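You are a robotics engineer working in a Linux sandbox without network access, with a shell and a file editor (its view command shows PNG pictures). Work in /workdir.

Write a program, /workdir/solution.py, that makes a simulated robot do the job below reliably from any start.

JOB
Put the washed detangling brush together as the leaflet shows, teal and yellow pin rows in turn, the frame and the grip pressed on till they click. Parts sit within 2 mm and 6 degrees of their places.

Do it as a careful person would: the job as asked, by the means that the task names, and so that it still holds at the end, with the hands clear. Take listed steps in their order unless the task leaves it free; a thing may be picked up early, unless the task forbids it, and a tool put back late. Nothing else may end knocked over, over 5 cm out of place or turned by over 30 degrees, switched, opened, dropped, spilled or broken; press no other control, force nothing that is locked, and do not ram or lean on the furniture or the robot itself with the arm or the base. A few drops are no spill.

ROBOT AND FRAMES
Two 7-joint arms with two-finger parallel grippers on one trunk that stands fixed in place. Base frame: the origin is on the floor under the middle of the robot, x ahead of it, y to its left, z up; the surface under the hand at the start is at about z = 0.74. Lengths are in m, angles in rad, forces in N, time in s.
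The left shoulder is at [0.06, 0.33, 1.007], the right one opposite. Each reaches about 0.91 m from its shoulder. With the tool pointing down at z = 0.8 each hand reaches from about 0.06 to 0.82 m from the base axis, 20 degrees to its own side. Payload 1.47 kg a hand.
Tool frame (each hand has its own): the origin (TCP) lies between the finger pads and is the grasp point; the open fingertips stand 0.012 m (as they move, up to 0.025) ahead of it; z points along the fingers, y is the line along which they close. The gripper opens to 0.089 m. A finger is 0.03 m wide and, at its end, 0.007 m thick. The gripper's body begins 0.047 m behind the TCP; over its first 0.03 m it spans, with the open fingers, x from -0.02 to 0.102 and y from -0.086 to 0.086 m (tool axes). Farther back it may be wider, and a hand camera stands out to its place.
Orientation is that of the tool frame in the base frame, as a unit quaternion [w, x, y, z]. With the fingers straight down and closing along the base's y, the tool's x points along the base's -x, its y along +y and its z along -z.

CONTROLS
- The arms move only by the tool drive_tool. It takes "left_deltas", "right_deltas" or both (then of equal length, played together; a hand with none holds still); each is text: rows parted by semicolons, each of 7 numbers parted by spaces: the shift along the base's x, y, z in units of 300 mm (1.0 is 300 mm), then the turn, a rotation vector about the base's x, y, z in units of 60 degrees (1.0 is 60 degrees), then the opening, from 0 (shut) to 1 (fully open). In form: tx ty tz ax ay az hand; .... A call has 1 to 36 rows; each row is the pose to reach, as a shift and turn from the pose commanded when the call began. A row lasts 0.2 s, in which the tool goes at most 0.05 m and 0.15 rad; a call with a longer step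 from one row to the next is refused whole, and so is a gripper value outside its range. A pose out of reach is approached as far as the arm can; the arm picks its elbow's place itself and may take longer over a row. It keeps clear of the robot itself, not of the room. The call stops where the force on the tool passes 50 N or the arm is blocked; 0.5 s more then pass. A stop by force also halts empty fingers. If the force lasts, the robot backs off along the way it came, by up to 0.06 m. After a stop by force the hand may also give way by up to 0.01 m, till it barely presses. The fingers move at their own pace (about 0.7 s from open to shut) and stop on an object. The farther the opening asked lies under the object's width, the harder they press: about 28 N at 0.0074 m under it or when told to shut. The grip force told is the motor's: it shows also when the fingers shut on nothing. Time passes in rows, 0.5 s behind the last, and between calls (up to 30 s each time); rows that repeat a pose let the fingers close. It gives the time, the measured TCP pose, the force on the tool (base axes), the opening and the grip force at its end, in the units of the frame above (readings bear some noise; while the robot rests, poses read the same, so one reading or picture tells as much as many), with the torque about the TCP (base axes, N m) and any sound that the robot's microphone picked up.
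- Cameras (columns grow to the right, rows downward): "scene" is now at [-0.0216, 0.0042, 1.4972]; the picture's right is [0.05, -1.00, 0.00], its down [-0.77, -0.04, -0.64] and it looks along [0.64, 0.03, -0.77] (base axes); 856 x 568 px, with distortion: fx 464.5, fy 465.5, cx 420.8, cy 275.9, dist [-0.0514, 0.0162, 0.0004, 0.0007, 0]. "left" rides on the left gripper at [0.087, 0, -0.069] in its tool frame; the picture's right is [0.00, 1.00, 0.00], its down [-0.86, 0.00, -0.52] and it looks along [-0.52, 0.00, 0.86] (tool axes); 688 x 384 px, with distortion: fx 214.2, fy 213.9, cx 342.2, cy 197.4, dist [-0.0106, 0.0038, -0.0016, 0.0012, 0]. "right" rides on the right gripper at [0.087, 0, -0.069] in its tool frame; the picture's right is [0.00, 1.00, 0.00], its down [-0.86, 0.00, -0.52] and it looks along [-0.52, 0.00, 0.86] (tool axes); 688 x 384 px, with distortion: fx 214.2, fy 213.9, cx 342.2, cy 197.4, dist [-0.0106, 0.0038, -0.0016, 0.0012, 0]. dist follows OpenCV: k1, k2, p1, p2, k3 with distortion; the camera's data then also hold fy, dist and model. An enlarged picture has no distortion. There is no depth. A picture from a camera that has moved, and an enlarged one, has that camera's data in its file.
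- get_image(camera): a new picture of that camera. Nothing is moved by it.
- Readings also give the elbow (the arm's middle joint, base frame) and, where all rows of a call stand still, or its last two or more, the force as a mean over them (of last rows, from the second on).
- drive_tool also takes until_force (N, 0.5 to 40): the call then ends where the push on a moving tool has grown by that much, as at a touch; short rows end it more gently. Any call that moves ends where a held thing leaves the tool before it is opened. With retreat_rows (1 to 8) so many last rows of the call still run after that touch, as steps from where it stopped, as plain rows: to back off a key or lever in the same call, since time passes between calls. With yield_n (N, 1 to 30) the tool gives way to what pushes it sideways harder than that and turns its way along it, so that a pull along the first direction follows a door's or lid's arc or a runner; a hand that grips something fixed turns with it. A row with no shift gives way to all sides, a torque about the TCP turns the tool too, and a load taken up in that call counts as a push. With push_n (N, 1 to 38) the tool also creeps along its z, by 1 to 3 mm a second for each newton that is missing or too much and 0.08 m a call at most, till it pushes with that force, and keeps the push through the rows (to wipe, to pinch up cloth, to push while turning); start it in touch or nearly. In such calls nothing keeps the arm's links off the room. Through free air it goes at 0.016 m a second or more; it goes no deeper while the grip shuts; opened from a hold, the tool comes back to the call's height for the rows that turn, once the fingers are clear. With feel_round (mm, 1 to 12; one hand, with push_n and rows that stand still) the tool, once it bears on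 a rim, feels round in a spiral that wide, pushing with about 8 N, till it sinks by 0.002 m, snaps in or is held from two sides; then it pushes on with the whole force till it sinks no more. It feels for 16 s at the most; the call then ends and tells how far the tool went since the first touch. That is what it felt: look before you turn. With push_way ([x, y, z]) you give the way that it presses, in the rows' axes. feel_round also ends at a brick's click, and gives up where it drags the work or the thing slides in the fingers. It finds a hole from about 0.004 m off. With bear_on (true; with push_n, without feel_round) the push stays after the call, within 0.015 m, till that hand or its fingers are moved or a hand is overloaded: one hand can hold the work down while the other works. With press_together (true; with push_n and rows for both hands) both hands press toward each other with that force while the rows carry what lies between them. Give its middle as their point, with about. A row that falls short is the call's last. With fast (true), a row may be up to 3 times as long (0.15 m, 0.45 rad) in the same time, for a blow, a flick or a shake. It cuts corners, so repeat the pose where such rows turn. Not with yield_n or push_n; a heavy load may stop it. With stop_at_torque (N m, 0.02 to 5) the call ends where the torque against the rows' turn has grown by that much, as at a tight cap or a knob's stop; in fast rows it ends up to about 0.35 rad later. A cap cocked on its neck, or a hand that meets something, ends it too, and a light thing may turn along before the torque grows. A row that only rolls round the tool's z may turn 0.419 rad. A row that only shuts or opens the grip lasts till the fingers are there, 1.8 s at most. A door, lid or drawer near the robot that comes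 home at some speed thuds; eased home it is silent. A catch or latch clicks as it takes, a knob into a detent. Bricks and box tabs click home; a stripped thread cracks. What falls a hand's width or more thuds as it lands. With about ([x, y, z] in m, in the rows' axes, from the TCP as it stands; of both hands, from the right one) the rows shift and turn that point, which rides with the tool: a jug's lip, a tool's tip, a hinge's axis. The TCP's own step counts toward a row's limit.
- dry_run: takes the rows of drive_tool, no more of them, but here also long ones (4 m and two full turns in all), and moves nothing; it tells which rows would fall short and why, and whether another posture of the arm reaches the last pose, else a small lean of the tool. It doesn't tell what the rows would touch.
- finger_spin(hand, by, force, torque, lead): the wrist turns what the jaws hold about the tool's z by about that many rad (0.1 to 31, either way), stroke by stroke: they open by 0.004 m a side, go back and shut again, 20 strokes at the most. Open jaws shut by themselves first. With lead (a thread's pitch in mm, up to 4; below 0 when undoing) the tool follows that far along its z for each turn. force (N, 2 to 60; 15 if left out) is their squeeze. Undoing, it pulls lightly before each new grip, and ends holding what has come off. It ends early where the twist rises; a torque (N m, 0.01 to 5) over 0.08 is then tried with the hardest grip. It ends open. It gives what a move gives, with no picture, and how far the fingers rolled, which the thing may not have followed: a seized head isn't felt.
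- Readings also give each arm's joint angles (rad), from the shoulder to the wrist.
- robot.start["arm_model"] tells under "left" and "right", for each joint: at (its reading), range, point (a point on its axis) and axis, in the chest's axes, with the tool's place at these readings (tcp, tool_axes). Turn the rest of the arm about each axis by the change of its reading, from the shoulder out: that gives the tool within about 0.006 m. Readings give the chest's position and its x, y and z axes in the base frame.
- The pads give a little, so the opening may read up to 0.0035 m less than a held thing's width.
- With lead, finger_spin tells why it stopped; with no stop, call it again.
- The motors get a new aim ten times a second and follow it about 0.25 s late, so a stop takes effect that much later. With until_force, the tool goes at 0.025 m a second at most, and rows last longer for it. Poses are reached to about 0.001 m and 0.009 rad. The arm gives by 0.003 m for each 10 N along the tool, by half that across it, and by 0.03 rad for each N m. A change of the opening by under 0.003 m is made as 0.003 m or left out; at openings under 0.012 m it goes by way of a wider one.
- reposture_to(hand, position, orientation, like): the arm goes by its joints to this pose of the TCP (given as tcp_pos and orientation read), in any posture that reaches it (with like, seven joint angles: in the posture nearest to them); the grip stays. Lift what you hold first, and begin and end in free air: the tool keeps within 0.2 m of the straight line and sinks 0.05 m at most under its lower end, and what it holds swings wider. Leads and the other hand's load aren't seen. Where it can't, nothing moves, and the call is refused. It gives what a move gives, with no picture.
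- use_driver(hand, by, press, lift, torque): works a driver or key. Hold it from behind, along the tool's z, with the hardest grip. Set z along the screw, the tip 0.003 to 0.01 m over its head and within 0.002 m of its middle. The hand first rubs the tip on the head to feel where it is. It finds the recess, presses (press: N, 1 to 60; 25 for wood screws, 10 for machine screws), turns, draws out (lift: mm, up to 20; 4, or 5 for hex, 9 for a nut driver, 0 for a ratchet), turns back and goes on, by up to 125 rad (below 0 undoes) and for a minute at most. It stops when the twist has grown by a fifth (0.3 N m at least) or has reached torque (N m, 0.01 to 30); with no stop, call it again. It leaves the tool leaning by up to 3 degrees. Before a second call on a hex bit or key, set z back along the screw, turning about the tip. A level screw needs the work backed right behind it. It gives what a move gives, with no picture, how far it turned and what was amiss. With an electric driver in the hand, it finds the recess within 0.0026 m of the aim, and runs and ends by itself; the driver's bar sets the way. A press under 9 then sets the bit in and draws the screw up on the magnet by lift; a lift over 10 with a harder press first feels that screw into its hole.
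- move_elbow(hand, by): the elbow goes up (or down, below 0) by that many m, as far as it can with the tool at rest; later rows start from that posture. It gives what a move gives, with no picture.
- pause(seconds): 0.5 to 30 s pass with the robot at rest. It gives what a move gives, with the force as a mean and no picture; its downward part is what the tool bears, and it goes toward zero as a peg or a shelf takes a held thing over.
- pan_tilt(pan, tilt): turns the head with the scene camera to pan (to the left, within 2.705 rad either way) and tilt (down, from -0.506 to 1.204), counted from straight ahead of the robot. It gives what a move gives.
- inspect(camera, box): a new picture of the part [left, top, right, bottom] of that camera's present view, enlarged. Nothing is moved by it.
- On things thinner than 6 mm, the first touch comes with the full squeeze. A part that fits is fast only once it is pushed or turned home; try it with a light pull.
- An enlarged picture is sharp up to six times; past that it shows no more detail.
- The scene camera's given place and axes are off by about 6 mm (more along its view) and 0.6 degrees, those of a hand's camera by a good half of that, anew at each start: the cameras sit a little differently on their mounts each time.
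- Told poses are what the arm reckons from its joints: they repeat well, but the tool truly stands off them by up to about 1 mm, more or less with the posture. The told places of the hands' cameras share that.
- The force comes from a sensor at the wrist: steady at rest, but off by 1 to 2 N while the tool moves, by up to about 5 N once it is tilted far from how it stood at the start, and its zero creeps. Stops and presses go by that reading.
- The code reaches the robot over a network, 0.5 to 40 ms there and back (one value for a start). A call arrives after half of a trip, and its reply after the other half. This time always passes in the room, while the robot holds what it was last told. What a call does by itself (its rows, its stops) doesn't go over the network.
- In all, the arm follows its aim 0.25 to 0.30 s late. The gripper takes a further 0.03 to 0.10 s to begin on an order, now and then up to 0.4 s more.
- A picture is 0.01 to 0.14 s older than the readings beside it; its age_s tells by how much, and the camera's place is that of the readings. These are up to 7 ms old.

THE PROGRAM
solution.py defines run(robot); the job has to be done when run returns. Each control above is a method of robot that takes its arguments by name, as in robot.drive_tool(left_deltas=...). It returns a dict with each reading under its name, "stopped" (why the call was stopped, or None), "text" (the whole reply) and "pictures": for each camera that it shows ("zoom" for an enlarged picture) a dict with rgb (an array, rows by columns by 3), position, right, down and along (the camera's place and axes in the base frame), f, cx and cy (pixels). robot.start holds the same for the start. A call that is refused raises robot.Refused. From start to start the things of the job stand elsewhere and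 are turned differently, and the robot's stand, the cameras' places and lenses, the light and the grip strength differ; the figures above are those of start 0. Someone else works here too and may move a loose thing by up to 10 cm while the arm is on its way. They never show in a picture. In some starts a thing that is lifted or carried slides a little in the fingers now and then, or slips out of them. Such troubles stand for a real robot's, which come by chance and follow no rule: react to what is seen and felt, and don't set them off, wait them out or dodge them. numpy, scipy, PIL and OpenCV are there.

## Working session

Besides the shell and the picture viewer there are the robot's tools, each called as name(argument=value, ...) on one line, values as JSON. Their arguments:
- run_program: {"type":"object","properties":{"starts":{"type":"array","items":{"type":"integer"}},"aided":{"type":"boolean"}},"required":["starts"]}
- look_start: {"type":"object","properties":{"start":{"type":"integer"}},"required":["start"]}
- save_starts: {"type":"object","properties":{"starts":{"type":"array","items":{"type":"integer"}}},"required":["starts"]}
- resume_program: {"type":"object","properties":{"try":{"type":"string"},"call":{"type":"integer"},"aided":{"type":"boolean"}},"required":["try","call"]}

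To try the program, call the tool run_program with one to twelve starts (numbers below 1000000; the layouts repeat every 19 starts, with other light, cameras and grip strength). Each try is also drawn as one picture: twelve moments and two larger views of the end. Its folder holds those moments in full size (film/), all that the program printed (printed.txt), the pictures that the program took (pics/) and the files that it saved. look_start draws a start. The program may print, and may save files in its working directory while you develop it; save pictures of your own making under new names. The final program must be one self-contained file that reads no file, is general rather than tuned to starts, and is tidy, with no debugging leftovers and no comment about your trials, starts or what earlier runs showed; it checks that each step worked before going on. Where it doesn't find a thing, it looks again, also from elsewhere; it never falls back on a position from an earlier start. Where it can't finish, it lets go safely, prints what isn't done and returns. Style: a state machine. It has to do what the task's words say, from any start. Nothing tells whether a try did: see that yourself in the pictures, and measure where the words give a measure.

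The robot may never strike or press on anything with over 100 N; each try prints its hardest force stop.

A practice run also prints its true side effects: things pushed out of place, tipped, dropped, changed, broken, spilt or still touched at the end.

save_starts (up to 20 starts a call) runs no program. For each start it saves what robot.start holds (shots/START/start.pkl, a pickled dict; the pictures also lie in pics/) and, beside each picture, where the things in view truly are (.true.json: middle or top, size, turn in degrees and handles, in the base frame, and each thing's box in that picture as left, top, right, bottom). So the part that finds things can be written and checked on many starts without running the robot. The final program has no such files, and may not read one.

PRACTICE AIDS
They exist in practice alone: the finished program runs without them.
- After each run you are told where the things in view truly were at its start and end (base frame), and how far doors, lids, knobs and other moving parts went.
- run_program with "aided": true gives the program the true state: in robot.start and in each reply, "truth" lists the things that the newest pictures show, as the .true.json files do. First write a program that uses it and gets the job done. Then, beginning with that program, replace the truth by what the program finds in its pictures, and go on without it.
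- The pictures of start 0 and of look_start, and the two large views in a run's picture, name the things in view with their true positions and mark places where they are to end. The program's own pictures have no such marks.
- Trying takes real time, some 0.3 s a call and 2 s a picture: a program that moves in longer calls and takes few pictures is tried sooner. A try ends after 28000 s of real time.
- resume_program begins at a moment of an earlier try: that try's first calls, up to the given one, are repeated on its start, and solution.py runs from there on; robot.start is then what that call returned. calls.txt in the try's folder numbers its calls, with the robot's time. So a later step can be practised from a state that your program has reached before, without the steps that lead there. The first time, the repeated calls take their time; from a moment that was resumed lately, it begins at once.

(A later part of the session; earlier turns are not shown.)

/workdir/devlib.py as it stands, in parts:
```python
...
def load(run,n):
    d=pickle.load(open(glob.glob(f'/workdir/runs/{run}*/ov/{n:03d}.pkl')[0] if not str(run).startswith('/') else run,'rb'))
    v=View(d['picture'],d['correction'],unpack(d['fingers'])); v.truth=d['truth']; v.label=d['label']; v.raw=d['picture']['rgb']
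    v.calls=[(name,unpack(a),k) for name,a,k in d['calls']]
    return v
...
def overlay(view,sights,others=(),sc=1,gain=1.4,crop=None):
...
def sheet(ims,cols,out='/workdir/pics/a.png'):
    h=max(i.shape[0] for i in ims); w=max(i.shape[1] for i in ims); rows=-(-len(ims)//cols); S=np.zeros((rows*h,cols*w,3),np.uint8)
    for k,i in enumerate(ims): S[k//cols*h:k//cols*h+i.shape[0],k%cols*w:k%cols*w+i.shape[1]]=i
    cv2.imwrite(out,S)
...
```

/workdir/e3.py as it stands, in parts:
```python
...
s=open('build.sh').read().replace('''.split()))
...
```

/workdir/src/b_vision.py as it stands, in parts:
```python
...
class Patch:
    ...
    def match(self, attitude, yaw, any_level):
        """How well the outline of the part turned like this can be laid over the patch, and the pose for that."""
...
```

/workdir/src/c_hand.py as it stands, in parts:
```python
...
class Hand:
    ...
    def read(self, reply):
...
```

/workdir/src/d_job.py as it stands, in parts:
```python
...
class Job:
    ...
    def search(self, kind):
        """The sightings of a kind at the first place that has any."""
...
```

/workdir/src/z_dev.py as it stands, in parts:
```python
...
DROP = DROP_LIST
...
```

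```bash
cd /workdir; cat > t5.py <<'E'
import re,glob,sys,numpy as np
def err(k):
    q=re.search(r'(measure|detect|examine) (.*?) \[(.*?)\] y(\S+) l(\S+) s(\S+) c(\S+) err \[(.*?)\]',k)
    return q and (q[2],np.array(q[8].split(),float),float(q[5]),float(q[6])*float(q[7]))
for f in sorted(glob.glob('runs/%s/log.txt'%sys.argv[1])):
    L=open(f).read().split('\n'); out=[]
    for i,l in enumerate(L):
        m=re.match(r'\s*(\d+) c(\d+) ALIGN \[(.*)\] try (\d+)',l)
        if not m or 'CARRY' not in L[i-1] or int(m[4])>2: continue
        before=[err(k) for k in L[max(0,i-5):i] if err(k)]; M=[]
        for k in L[i+1:i+9]:
            if re.match(r'\s*\d+ c\d+',k): break
            if err(k): M.append(err(k))
        b='%+.0f'%before[-1][1][2] if before else '?'
        if len(M)>=2: out.append('%s%s'%(m[3][:3],'(pick z%s still %s slid %s ds %.2f)'%(b,M[0][1].round(0),M[1][1].round(0),M[1][3]-M[0][3]) if np.abs(M[0][1]).max()>2.2 else ''))
        else: out.append(m[3][:3]+'(DROP z%s)'%b)
    print(f.split('/')[1],' '.join(out).replace('.',' ').replace('  ',' '))
E
python3 t5.py '01[278]_start*'; sed -n '225,262p' /tmp/l.txt | grep -v "measure brush\|grasp" | cut -c1-140
```

```text
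012_start0 pad pad pad tea(pick z+2 still [ 0 -1  3 ] slid [-0 -1  3 ] ds 0 07) tea tea tea(pick z+2 still [ 0 -1  4 ] slid [ 2 -1  6 ] ds 0 00) yel yel yel fra
012_start8 pad tea tea tea tea yel
017_start1 pad tea
017_start2 pad tea tea tea tea yel yel yel fra
017_start3 pad tea tea tea tea(pick z+2 still [-0  0  3 ] slid [0 0 3 ] ds 0 06) yel yel(DROP z+1) yel(DROP z+2)
017_start4 pad tea tea tea tea yel yel yel fra(DROP z+0) fra
017_start5 pad(DROP z+1) pad tea tea tea tea yel(pick z+1 still [-0 -1  3 ] slid [-1 -1  2 ] ds -0 01) yel yel fra(DROP z+1) fra
017_start6 pad tea tea(pick z+4 still [ 3 -0  4 ] slid [ 1 -1  6 ] ds 0 15) tea tea tea yel yel yel fra fra
017_start7 pad(pick z+3 still [ 1 -13  1 ] slid [ 1 -13  1 ] ds 0 00) pad tea tea
017_start9 pad tea tea
018_start2 pad tea tea tea tea(pick z+7 still [6 0 5 ] slid [2 0 4 ] ds 0 25) yel yel yel fra gri
018_start6 pad tea tea tea tea tea yel yel yel(pick z? still [ 4  -0 -13 ] slid [ 8 -0 -7 ] ds 0 14) tea tea(pick z? still [ 0  0 -12 ] slid [ 3 -0 -4 ] ds 0 16) yel yel(pick z? still [ 4  -1 -10 ] slid [ 8 -0 -7 ] ds 0 11)
      feel right 8N -> False left [0.6 0.4 1. ] f [-0.3 -0.2  1.5] gap 4.4
  475 c321 CHECK [yellow pin row in slot 2] try 0 right gap 7.9
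      v83 measure yellow pin row [381.2 -29.8 762.5] y-180.0 l4.3 s0.27 c0.60 err [ 0.2 -0.8 -0.5] tilt 0 BAD
      v83 measure teal pin row [381.5 -43.  765.7] y179.3 l1.3 s0.48 c0.68 err [ 0.5 -1.  -1.3] tilt 0
      v83 measure teal pin row [382.2   9.5 765.9] y-179.6 l4.0 s0.50 c0.82 err [ 0.2 -0.5 -1.1] tilt 0
      v83 measure teal pin row [381.3 -16.6 766. ] y179.5 l3.4 s0.31 c0.79 err [ 0.3 -0.6 -1. ] tilt 0 BAD
      v83 measure teal pin row [381.5  35.1 765.8] y179.8 l0.9 s0.46 c0.99 err [-0.5 -0.9 -1.2] tilt 0
      v84 measure yellow pin row [380.6 -29.8 763.7] y-179.7 l0.8 s0.41 c0.88 err [-0.4 -0.8  0.7] tilt 0 BAD
      v84 measure teal pin row [381.4   8.9 766.4] y179.9 l3.5 s0.36 c0.72 err [-0.6 -1.1 -0.6] tilt 0 BAD
      v84 measure teal pin row [380.5 -17.4 767. ] y179.8 l2.5 s0.34 c0.76 err [-0.5 -1.4 -0. ] tilt 0 BAD
      v85 measure yellow pin row [381.5 -30.2 762.8] y-179.6 l0.7 s0.31 c0.66 err [ 0.5 -1.2 -0.2] tilt 0 BAD
      v85 measure teal pin row [381.7   9.6 766.3] y179.6 l2.9 s0.47 c0.80 err [-0.3 -0.4 -0.7] tilt 0
      v85 measure teal pin row [380.9 -16.7 765.7] y-179.9 l4.0 s0.35 c0.77 err [-0.1 -0.7 -1.3] tilt 0 BAD
  495 c334 FIND [teal pin row in slot 3] try 3 right gap 88.4
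      v88 examine teal pin row [380.7 -16.1 766.4] y-0.3 l4.1 s0.43 c0.82 err [-0.3 -0.1 -0.6] tilt 0 BAD
  508 c344 PICK [teal pin row in slot 3] try 3 right gap 88.4
      v89 measure teal pin row [380.9 -16.5 766.3] y-0.3 l3.9 s0.47 c0.87 err [-0.1 -0.5 -0.7] tilt 0
      feel right 6N -> True left [0.8 0.6 6.3] f [-0.3  0.   0.6] gap 13.2
  523 c351 PICK [teal pin row in slot 3] try 4 right gap 13.2
      v90 measure teal pin row [381.2 -16.5 766.4] y1.0 l3.7 s0.28 c0.95 err [ 0.2 -0.5 -0.6] tilt 0 BAD
      feel right 6N -> False left [1.1 0.2 1.9] f [0.5 0.1 4.2] gap 12.8
  539 c360 CARRY [teal pin row in slot 3] try 4 right gap 4.4
  539 c360 ALIGN [teal pin row in slot 3] try 4 right gap 4.4
      v91 measure teal pin row [381.5 -18.9 804.7] y178.9 l0.3 s0.91 c0.99 err [-0.5 -0.9  0.7] tilt 0
      v91 measure teal pin row [381.8 -18.9 807.6] y178.9 l0.2 s0.90 c1.00 err [-0.2 -0.9  3.6] tilt 0
      v91 measure slotted pad [378.3  -3.8 754. ] y89.4 l0.4 s0.70 c1.00 err [-0.7 -0.8  1. ] tilt 0
      v92 measure teal pin row [377.9 -16.9 779.8] y179.2 l0.2 s0.86 c0.98 err [-1.1 -0.9  0.8] tilt 0
      v92 measure teal pin row [378.1 -16.9 781.5] y179.3 l0.6 s0.87 c0.99 err [-0.9 -0.9  2.5] tilt 0
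      v92 measure slotted pad [378.   -3.8 754.4] y89.4 l0.4 s0.69 c1.00 err [-1.  -0.8  1.4] tilt 0
  549 c367 INSERT [teal pin row in slot 3] try 4 right gap 4.4
      feel right 8N -> False left [0.2 0.3 1.2] f [-1.4 -0.5  2.6] gap 4.4
  556 c371 CHECK [teal pin row in slot 3] try 4 right gap 7.9
```

```bash
cd /workdir; python3 - <<'E'
from devlib import *
ims=[]
for n in (107,114,115,118):
    v=load('018_start6',n); ims.append(overlay(v,[],gain=1.6)); print(n,v.label,[(t['name'][:4],np.array(t['centre'])*1e3,t['tilt']) for t in v.truth if 'row' in t['name'] and t['centre'][0]<0.45])
sheet(ims,2)
E
```

```text
107 check teal pin row in slot 3 [('long', array([380.,  38., 767.]), 0), ('shor', array([379., -27., 763.]), 0), ('long', array([380.,  12., 767.]), 0), ('long', array([379., -40., 767.]), 0), ('long', array([379., -14., 767.]), 0)]
114 align yellow pin row in slot 2 [('long', array([380.,  38., 767.]), 0), ('shor', array([379., -27., 763.]), 0), ('long', array([380.,  12., 767.]), 0), ('shor', array([378., -28., 800.]), 3), ('long', array([379., -40., 767.]), 0), ('long', array([379., -14., 767.]), 0)]
115 align yellow pin row in slot 2 [('long', array([380.,  38., 767.]), 0), ('shor', array([379., -28., 762.]), 1), ('long', array([380.,  12., 766.]), 0), ('shor', array([379., -26., 786.]), 1), ('long', array([379., -40., 766.]), 0), ('long', array([379., -14., 766.]), 0)]
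118 check yellow pin row in slot 2 [('long', array([381.,  34., 767.]), 0), ('shor', array([380., -31., 763.]), 0), ('long', array([380.,   8., 767.]), 0), ('shor', array([376., -32., 787.]), 0), ('long', array([381., -44., 767.]), 0), ('long', array([381., -18., 767.]), 0)]
```

View /workdir/pics/a.png

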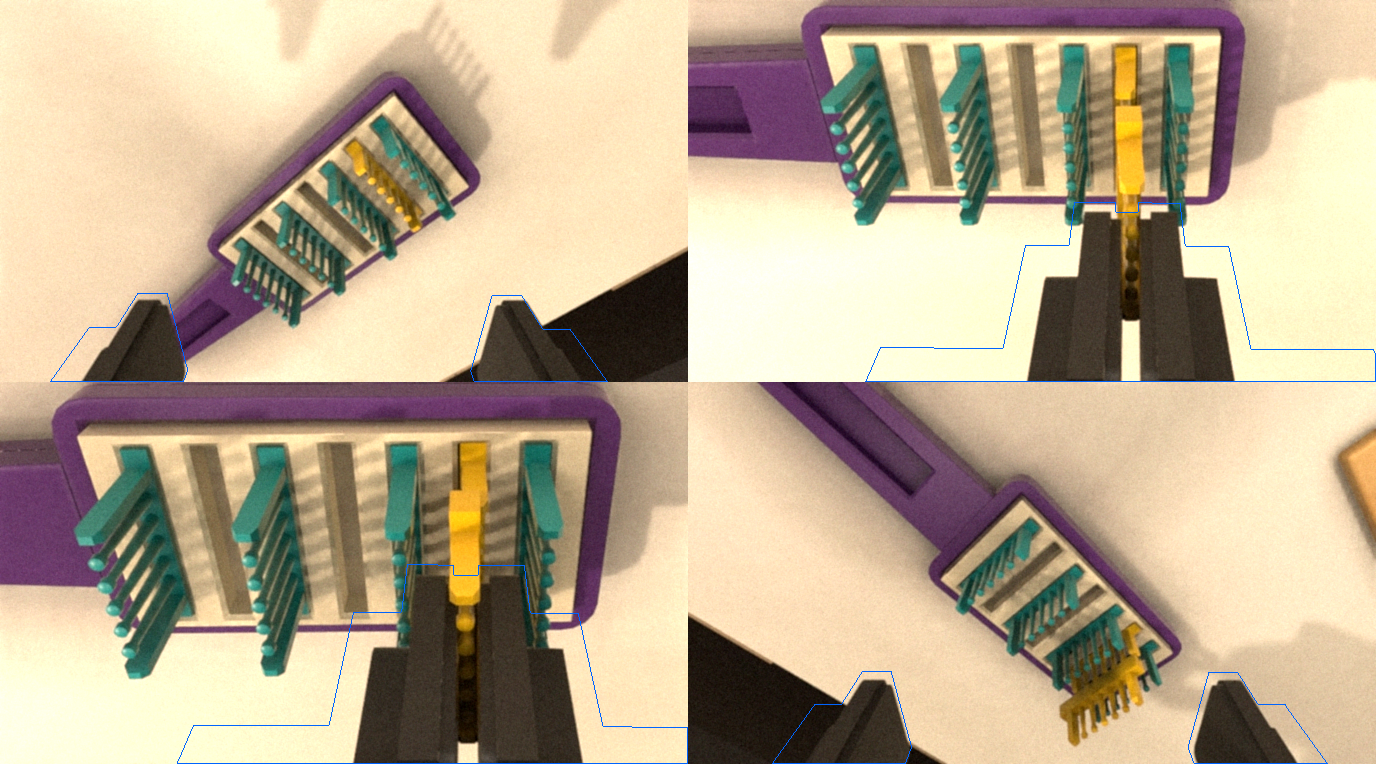

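```bash
cd /workdir && wc -l src/*.py && cat src/d_job.py
```

```text
  269 src/a_shapes.py
  511 src/b_vision.py
  271 src/c_hand.py
  514 src/d_job.py
  150 src/z_dev.py
 1715 total


# ---------------------------------------------------------------- the job

SITE = (0.38, 0.0)
PAD_SEAT = shift(z=8 * MM)
HOVER = 0.045
NEAR = 0.03
TRIES = 20
PUSHES = (30, 40, 40, None)     # the forces to try for a click; the last is the arm's own limit


class Step:
    """A part and its seat, given in the frame of the back."""

    def __init__(self, kind, seat, words):
        self.kind, self.seat, self.words = kind, seat, words
        self.base = PAD if kind in ROWS else BACK
        self.tries = self.pushes = 0
        self.loose = kind in (FRAME, GRIP)      # till it has clicked


def leaflet():
    def row(kind, slot):
        seat = shift((slot - 4) * SLOT_PITCH * MM, 0, 11 * MM) @ turn(z=np.pi / 2)
        return Step(kind, seat, "%s in slot %d" % (kind.name, slot))

    return [Step(BACK, np.eye(4), "brush back laid out"), Step(PAD, PAD_SEAT, "pad in the back"),
            *[row(TEAL_ROW, slot) for slot in (1, 3, 5, 7)], *[row(YELLOW_ROW, slot) for slot in (2, 4, 6)],
            Step(FRAME, shift(z=15 * MM), "frame pressed on"),
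            Step(GRIP, shift(RECESS_X * MM, 0, 8 * MM), "grip pressed in")]


def square(middle, reach):
    return middle + [(x, y, 0) for x in (-reach, reach) for y in (-reach, reach)]


def nearest_twin(kind, pose, model):
    """Of a symmetrical part's two equal poses, the one that is turned most like the model."""
    return pose @ HALF_TURN if kind is not BACK and pose[:3, 0] @ model[:3, 0] < 0 else pose


def offset_from(kind, pose, seat):
    """A part's shift and turn from its seat."""
    return six_of(inverse(seat) @ nearest_twin(kind, pose, seat))


def sits_at(kind, pose, seat):
    offset = offset_from(kind, pose, seat)
    return length(offset[:2]) < 2 * MM and abs(offset[2]) < 3 * MM and length(offset[3:]) < 5 * DEG


class Job:
    """The state machine. Each state is a method that returns the next one."""

    def __init__(self, robot):
        self.robot = robot
        self.hands = {sign: Hand(robot, sign) for sign in (LEFT, RIGHT)}
        self.hand = self.hands[LEFT]
        self.todo, self.done = leaflet(), []
        self.survey = None
        self.site = None        # where the back is laid
        self.brush = None       # the back's pose
        self.part = None        # the pose of the part of this step, while it lies somewhere
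        self.grasp = None       # how the working hand holds it, while it does
        self.placed = False     # whether it has been let go in its seat
        self.exact = False      # whether it has been measured from two sides
        self.obstacles = np.empty((0, 3))       # points near it that are in the fingers' way
        self.leads = {step.kind: [] for step in self.todo}      # places to look for each kind
        self.spares = {step.kind: [] for step in self.todo}     # poses of further parts that were seen

    def run(self):
        state = self.find
        while state:
            try:
                state = state()
            except (Trouble, self.robot.Refused):
                state = self.retry(self.recover)
        self.leave()

    def retry(self, state):
        """The state to go on with after a setback, as long as this step has tries left."""
        self.step.tries += 1
        return state if self.step.tries < TRIES else None

    def leave(self):
        """Lays down what is held, clears the hands away and tells what is left to do."""
        actions = [self.put_aside, self.release] if self.grasp else []
        for action in actions + [self.hand.park, self.other_hand.park]:
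            with suppress(Trouble, self.robot.Refused):
                action()
        missing = [step.words + " (no click heard)" for step in self.done if step.loose] + [step.words for step in self.todo]
        if missing:
            print("Not done: " + "; ".join(missing))

    # ---- what is known

    @property
    def step(self):
        return self.todo[0]

    @property
    def kind(self):
        return self.step.kind

    @property
    def other_hand(self):
        return self.hands[-self.hand.sign]

    def carried(self):
        """What is on the back so far, in its frame."""
        steps = self.done + self.todo[:1] * self.placed
        return [(step.kind.shape, step.seat) for step in steps if step.kind is not BACK]

    def assembly(self, without=None):
        """The brush as far as it is built."""
        return [(step.kind.shape, self.brush @ step.seat) for step in self.done if step is not without]

    def in_hand(self):
        return [(self.kind.shape, self.hand.pose @ self.grasp.held)] if self.grasp else []

    def known(self, kind):
        """The things that are not to be taken for a loose part of this kind."""
        return self.in_hand() + ([] if kind is BACK else self.assembly())

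    def use(self, hand):
        self.hand = hand
        self.other_hand.park()

    def awkwardness(self, hand, tool):
        return hand.strain(tool) + self.survey.overreach(apply(tool, BODY)) / 0.01

    def spare_place(self):
        """Bare table beside the brush, for laying a part down or passing it on."""
        brush = [apply(self.brush, (x, 0, 0)) for x in np.arange(-0.05, 0.17, 0.03)]
        return self.survey.free_place((0.40, -0.17), [(0, 0)], 0.07, brush)

    # ---- looking

    def take_survey(self):
        for hand in self.hands.values():
            hand.park()
        self.robot.pan_tilt(pan=0.2, tilt=0.88)
        self.survey = Survey(View(self.robot.inspect(camera="scene", box=[80, 60, 776, 520])["pictures"]["zoom"]))
        if self.site is None:
            xy = self.survey.free_place(SITE, [(0, y) for y in (-0.04, 0.05, 0.15)], 0.07)
            self.site = shift(*xy, TABLE) @ turn(z=np.pi / 2)

    def places_to_search(self, kind):
        """Where the part was last seen, where the head camera sees its like, and then the whole table."""
        leads = self.leads[kind]
        last = leads[0] if leads else np.array([0.5, 0.2 * kind.side, BOARD])
        grid = [np.array([x, y, BOARD]) for x in (0.36, 0.54, 0.72) for y in np.arange(-0.4, 0.65, 0.2)]
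        while leads:
            yield leads.pop(0)
        self.take_survey()
        for place in self.survey.spots(kind, self.known(kind))[:5] + sorted(grid, key=lambda p: length(p - last)):
            leads.append(place)
            while leads:
                yield leads.pop(0)

    def go_to_see(self, kind, place, distance=0.22, yaws=(180, 135, 225, 90, 270, 50, 310)):
        """Brings a hand's camera over a place; tells whether that could be done."""
        hands = [self.hand] if self.grasp else [self.hands[kind.side], self.hands[-kind.side]]
        options = [(hand, hand.viewing(place, distance, yaw * DEG, pitch * DEG), order + pitch / 15)
                   for order, hand in zip((0, 4), hands) for pitch in (0, 12, 24, 36) for yaw in yaws]
        hand, tool, _ = min(options, key=lambda o: self.awkwardness(*o[:2]) + o[2])
        if self.awkwardness(hand, tool) > 6:
            return False
        self.use(hand)
        if not self.grasp:
            hand.opening = OPEN
        try:
            hand.travel(tool)
        except OutOfReach:
            pass
        return True

    def search(self, kind):
        """The sightings of a kind at the first place that has any."""
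        visited = []
        for place in self.places_to_search(kind):
            if any(length((place - p)[:2]) < 0.04 for p in visited) or not self.go_to_see(kind, place):
                continue
            visited.append(place)
            view = self.hand.look(square(place, 0.15))
            found = spots(view, kind, self.known(kind), place[:2] - 0.2, place[:2] + 0.2, 1.5 * MM)
            for spot in sorted(found[:4 if kind.colour else 1], key=lambda p: length(p - place))[:2]:
                self.exact = kind in SMALL and (self.step.tries > 0 or len(visited) > 1)
                reach = 0.6 * length(kind.shape.size) + 0.015
                sightings = self.sight_twice(kind, spot) if self.exact else self.sight(kind, square(spot, reach))
                if sightings:
                    return sightings
                if kind.colour and len(visited) < 30:
                    self.leads[kind].append(spot)
        return []

    def loose(self, sightings):
        """The sightings without those of rows that are in their slots."""
        return [s for s in sightings if not any(step.kind is s.kind and sits_at(s.kind, s.pose, self.brush @ step.seat)
                                                for step in self.done if step.kind in ROWS)]

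    def sight(self, kind, points):
        """The loose parts of a kind in a view of the points, the nearest to their middle first."""
        view, middle = self.hand.look(points), np.mean(points, 0)
        sightings = detect(view, kind, middle, self.known(kind), self.carried() if kind is BACK else (), self.step.tries > 0)
        return sorted(self.loose(sightings), key=lambda s: length(kind.middle(s.pose) - middle))

    def sight_twice(self, kind, place):
        """The loose part at a place, however it lies, from two sides."""
        views = []
        for yaws in ((130, 105, 80, 150), (230, 255, 280, 210)):
            if not self.go_to_see(kind, place, 0.17, yaws):
                return []
            views.append(self.hand.look(square(place, 0.6 * length(kind.shape.size) + 0.025)))
        return self.loose(examine(views, kind, place, self.known(kind)))

    def measure_brush(self, view, base, others):
        """Brings the brush's pose up to date from its back or its pad; tells whether it is there."""
        step = next(step for step in self.done if step.kind is base)
        guess = levelled(shift(z=TABLE - self.brush[2, 3]) @ self.brush) @ step.seat
        sighting = measure(view, base, guess, Slack(1, 2.5, 2, 0.4), self.assembly(without=step) + others)
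        if sighting.good:
            self.brush = sighting.pose @ inverse(step.seat)
        return sighting.good

    def is_seated(self, view, step):
        seat = self.brush @ step.seat
        slack = Slack(3, 0.7, 1.5, 4) if step.kind in ROWS else Slack(2, 1.6, 3, 3)
        others = self.assembly(without=step) + [(self.kind.shape, self.brush @ self.step.seat)] * (step is not self.step)
        sighting = measure(view, step.kind, seat, slack, others)
        return sighting.good and sits_at(step.kind, sighting.pose, seat)

    # ---- handling

    def holds(self):
        return self.grasp.fills(self.hand.gap)

    def choose_grasp(self):
        """The hand and the grasp that suit the part as it lies."""
        points = np.vstack([self.obstacles, *[apply(pose, shape.points) for shape, pose in self.assembly()]])
        points = points[length(points - self.kind.middle(self.part), axis=1) < 0.07]

        def cost(option):
            hand, grasp = option
            tool = grasp.tool(self.part)
            hover = tool @ shift(z=-HOVER)
            return (max(self.awkwardness(hand, tool), self.awkwardness(hand, hover)) + 0.1 * abs(hand.twist(tool))
                    + 4 * (hand.sign != self.kind.side) + 0.7 * (hand.error(hover) > NEAR)
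                    + abs(grasp.pitch) / (8 * DEG) + 2 * MM / grasp.room - 6 * grasp.upright - 2 * grasp.passable
                    + np.sqrt(grasp.in_the_way(self.part, points)))

        return min(product(self.hands.values(), grasps(self.kind, self.part)), key=cost)

    def clearing(self, grasp):
        """How far from a grasp the fingertips are still clear above the part and what is next to it."""
        tool = grasp.tool(self.part)
        tops = [self.kind.corners(self.part)] + [apply(pose, shape.vertices) for shape, pose in self.assembly()]
        x, y, z = apply(inverse(tool), np.vstack(tops)).T
        near = (abs(x) < 0.06) & (abs(y) < grasp.opening / 2 + 0.016)
        return max(grasp.bite, tip_reach(grasp.width) - z[near].min(initial=1)) + 6 * MM

    def seat(self):
        """Where the held part belongs, turned the way that suits the arm."""
        seat = self.brush @ self.step.seat
        return min((seat, seat @ HALF_TURN), key=lambda s: abs(self.hand.twist(self.grasp.tool(s))))

    def tool_over(self, seat, height):
        """The tool pointing down above a seat, its fingers closing across the part."""
        tools = [pose @ shift(z=height) @ DOWN for pose in (seat, seat @ HALF_TURN)]
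        return min(tools, key=lambda tool: abs(self.hand.twist(tool)))

    def put_aside(self):
        """Sets the held part down on bare table; one that lies on its side, the way round that suits a hand-over."""
        hand, kind, grasp = self.hand, self.kind, self.grasp
        if kind is BACK:
            self.part = self.site
        else:
            options = [kind.resting(grasp.attitude, yaw, self.spare_place(), TABLE) for yaw in (0, np.pi)]
            self.part = min(options, key=lambda p: 10 * p[1, 2] * hand.sign + abs(hand.twist(grasp.tool(p))))
        tool = grasp.tool(self.part)
        hand.travel(raised(tool, 0.015))
        hand.feel(raised(tool, -8 * MM), 4)

    def release(self, by=0.02):
        """Opens the fingers by so much and draws them back."""
        self.hand.set_opening(min(self.hand.gap + by, OPEN))
        self.grasp = None
        self.hand.move(self.hand.aim @ shift(z=-0.025), 0.008)

    def look_again(self, place):
        """The state that seeks this step's part anew, beginning at a place."""
        self.leads[self.kind], self.spares[self.kind] = [place], []
        return self.retry(self.find)

    # ---- states

    def find(self):
        kind = self.kind
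        self.obstacles = np.empty((0, 3))
        if self.spares[kind]:
            self.part, self.exact = self.spares[kind].pop(0), False
            return self.pick
        sightings = self.search(kind)
        if not sightings:
            return None
        self.part = sightings[0].pose
        if kind in ROWS:
            self.obstacles = bumps(sightings[0].view, kind, self.part)
        return self.pick

    def find_brush(self):
        self.leads[BACK] = [BACK.middle(self.brush)]
        sightings = self.search(BACK)
        if not sightings:
            return None
        self.brush = sightings[0].pose
        return self.retry(self.carry if self.grasp else self.check)

    def pick(self):
        kind = self.kind
        if kind is not BACK and sits_at(kind, self.part, self.brush @ self.step.seat):
            return self.press if self.placed else self.check
        self.placed = False
        hand, grasp = self.choose_grasp()
        self.use(hand)
        hand.opening = OPEN
        hand.travel(grasp.tool(self.part) @ shift(z=-HOVER))
        self.leads[kind] = [kind.middle(self.part)]
        if not self.exact:
            sightings = self.sight(kind, kind.corners(self.part, 0.012))
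            if not sightings:
                return self.retry(self.find)
            self.part, self.spares[kind] = sightings[0].pose, [s.pose for s in sightings[1:] if s.good]
            hand, grasp = self.choose_grasp()
            if hand.error(grasp.tool(self.part) @ shift(z=-HOVER)) > NEAR:
                return self.retry(self.pick)
        hand.opening = grasp.opening
        hand.move(grasp.tool(self.part) @ shift(z=-min(self.clearing(grasp), HOVER)), 0.012)
        view = hand.look(kind.corners(self.part, 0.008))
        sighting = measure(view, kind, self.part, Slack(0.3, 1, 1, 0.3) if self.exact else Slack(1.5, 2, 2, 1.5), self.assembly())
        if not sighting.likely or length(kind.middle(sighting.pose) - kind.middle(self.part)) > 3 * MM:
            return self.look_again(kind.middle(self.part))
        self.part = sighting.pose
        if kind is BACK:
            self.part = view.moved_along_sight(self.part[:3, 3], TABLE - kind.corners(self.part)[:, 2].min()) @ self.part
        tool = grasp.tool(self.part)
        if hand.feel(tool, 6) and hand.error(tool) > 2.5 * MM:
            self.obstacles = np.vstack([self.obstacles, hand.fingertips()])
            hand.move(tool @ shift(z=-HOVER), 0.012)
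            return self.retry(self.pick)
        hand.set_opening(0.0)
        self.grasp = grasp
        grasp.held = inverse(hand.pose) @ self.part
        if not self.holds():
            return self.let_go
        hand.move(raised(hand.aim, 0.02), 0.005)
        return self.carry

    def carry(self):
        if not self.holds():
            return self.let_go
        if self.kind is not BACK and self.grasp.upright:
            return self.align
        return self.hand_over if self.grasp.passable else self.lay_down

    def lay_down(self):
        self.put_aside()
        if not self.holds():
            return self.let_go
        self.release()
        return self.calibrate if self.kind is BACK else self.look_again(self.kind.middle(self.part))

    def let_go(self):
        self.release(5 * MM)
        return self.look_again(np.r_[self.hand.pose[:2, 3], BOARD])

    def calibrate(self):
        for hand in (self.hand, self.other_hand):
            self.use(hand)
            hand.set_opening(OPEN)
            self.brush = hand.calibrate(self.part)
            if self.brush is None:
                return self.look_again(BACK.middle(self.part))
        return self.next_step

    def hand_over(self):
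        giver, taker, kind = self.hand, self.other_hand, self.kind
        tool = turn(x=-giver.sign * np.pi / 4) @ turn(z=-giver.sign * np.pi / 2) @ DOWN
        tool = shift(*np.r_[self.spare_place(), TABLE + 0.09] - kind.middle(tool @ self.grasp.held)) @ tool
        giver.travel(tool)
        if not self.holds():
            return self.let_go
        part = giver.pose @ self.grasp.held
        options = [Grasp(kind, nearest_rest(part, -tool[:3, 0]), yaw) for yaw in (0, np.pi)]
        grasp = min(options, key=lambda g: abs(taker.twist(g.tool(part))))
        taker.set_opening(grasp.width + 0.04)
        taker.travel(grasp.tool(part) @ shift(z=-0.08))
        taker.move(grasp.tool(part) @ shift(z=-0.035), 0.015)
        view = taker.look(kind.corners(part, 0.012))
        sighting = measure(view, kind, part, Slack(1.5, 3, 8, 1.5, tool[:3, 1]), [giver.fingers()])
        if not sighting.good:
            raise Trouble("the part is not seen in the other hand")
        target = grasp.tool(sighting.pose)
        taker.opening = grasp.width + 0.012
        taker.move(target @ shift(z=-grasp.bite - 4 * MM), 0.01)
        if taker.feel(target, 5):
            raise Trouble("the fingers meet something")
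        taker.set_opening(0.0)
        if not grasp.fills(taker.gap):
            raise Trouble("the other hand has not got the part")
        grasp.held = inverse(taker.pose) @ sighting.pose
        self.hand, self.grasp = taker, grasp
        giver.set_opening(min(giver.gap + 0.014, OPEN))
        giver.move(giver.aim @ shift(z=-0.065), 0.012)
        giver.park()
        return self.carry

    def align(self):
        hand, kind, grasp = self.hand, self.kind, self.grasp
        held = grasp.held
        for height in (0.038, kind.depth + 5 * MM):
            seat = self.seat()
            hand.travel(grasp.tool(raised(seat, height)))
            if not self.holds():
                return self.let_go
            part = hand.pose @ held
            base = self.step.base.corners(self.brush) if kind is not GRIP else kind.corners(seat, 0.02)
            view = hand.look(np.vstack([kind.corners(part, 0.006), base]))
            still, slid = (measure(view, kind, part, Slack(0.7, across, about, 0.7, hand.pose[:3, 1]), self.assembly())
                           for across, about in ((0.5, 0.7), (3, 6)))
            sighting = slid if slid.score > still.score + 0.08 else still
            if not sighting.likely:
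                return self.lay_down
            grasp.held = inverse(hand.pose) @ sighting.pose
            if not self.measure_brush(view, self.step.base, self.in_hand()):
                return self.find_brush
        return self.insert

    def insert(self):
        hand, kind, grasp, seat = self.hand, self.kind, self.grasp, self.seat()
        hand.move(grasp.tool(raised(seat, kind.depth + 2 * MM)), 0.005)
        end = grasp.tool(seat)
        if kind is YELLOW_ROW:
            end[2, 3] = seat[2, 3] + TEAL_ROW.height - FINGER_STEP + tip_reach(hand.gap)
        hand.clicked = False
        hand.feel(raised(end, -2 * MM), 8)
        self.step.loose &= not hand.clicked
        if hand.pose[2, 3] - end[2, 3] > (1.5 * MM if kind is YELLOW_ROW else kind.depth - 1 * MM):
            hand.move(raised(hand.aim, 0.012), 0.005)
            return self.lay_down if self.step.tries % 2 else self.retry(self.align)
        self.placed = True
        self.release(4 * MM if kind in ROWS else 0.012)
        return self.check

    def check(self):
        """Looks whether the part sits in its place and, with a row, whether the earlier rows still do."""
        hand, kind, step = self.hand, self.kind, self.step
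        self.placed = True
        doubtful = [step] + [earlier for earlier in self.done if earlier.kind in ROWS and kind in ROWS]
        box = BACK.corners(self.brush, 6 * MM) if kind in (FRAME, GRIP) else apply(self.brush, HEAD)
        for yaw in (180, 90, 270):
            hand.opening = OPEN
            hand.travel(hand.viewing(box.mean(0), 0.17, yaw * DEG))
            view = hand.look(box)
            if not self.measure_brush(view, BACK, [(kind.shape, self.brush @ step.seat)]):
                return self.find_brush
            doubtful = [each for each in doubtful if not self.is_seated(view, each)]
            if not doubtful:
                return self.press
        if step not in doubtful:
            self.done.append(self.todo.pop(0))
        self.todo[:0] = [each for each in doubtful if each is not step]
        self.done = [each for each in self.done if each not in doubtful]
        return self.look_again(self.kind.middle(self.brush @ self.step.seat))

    def press(self):
        """Presses a part that has to click, harder each time."""
        hand, kind, step = self.hand, self.kind, self.step
        if not step.loose or step.pushes == len(PUSHES):
            return self.next_step
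        opening = 0.048 if kind is FRAME else 0.0
        tool = self.tool_over(self.brush @ step.seat, kind.height + tip_reach(opening))
        hand.opening = opening
        hand.travel(raised(tool, 0.04))
        hand.move(raised(tool, 6 * MM), 0.008)
        force, step.pushes, hand.clicked = PUSHES[step.pushes], step.pushes + 1, False
        hand.drive(hand.path(raised(tool, -0.029), 1 * MM), **{"until_force": force} if force else {})
        step.loose = not hand.clicked
        hand.move(raised(hand.aim, 0.025), 0.008)
        return self.check

    def next_step(self):
        self.done.append(self.todo.pop(0))
        self.placed = False
        return self.find if self.todo else None

    def recover(self):
        """Draws the hands back after a move that went wrong."""
        hand, other = self.hand, self.other_hand
        if not other.parked:
            other.set_opening(min(max(other.opening, other.gap + 0.012), OPEN))
            other.drive(other.path(other.aim @ shift(z=-0.06), 0.012))
            other.park()
        if self.grasp and not self.holds():
            return self.let_go
        hand.drive(hand.path(raised(hand.aim, 0.03), 0.01))
        if self.grasp:
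            return self.carry if self.step.tries % 3 else self.lay_down
        return self.check if self.placed else self.find


def run(robot):
    Job(robot).run()
```

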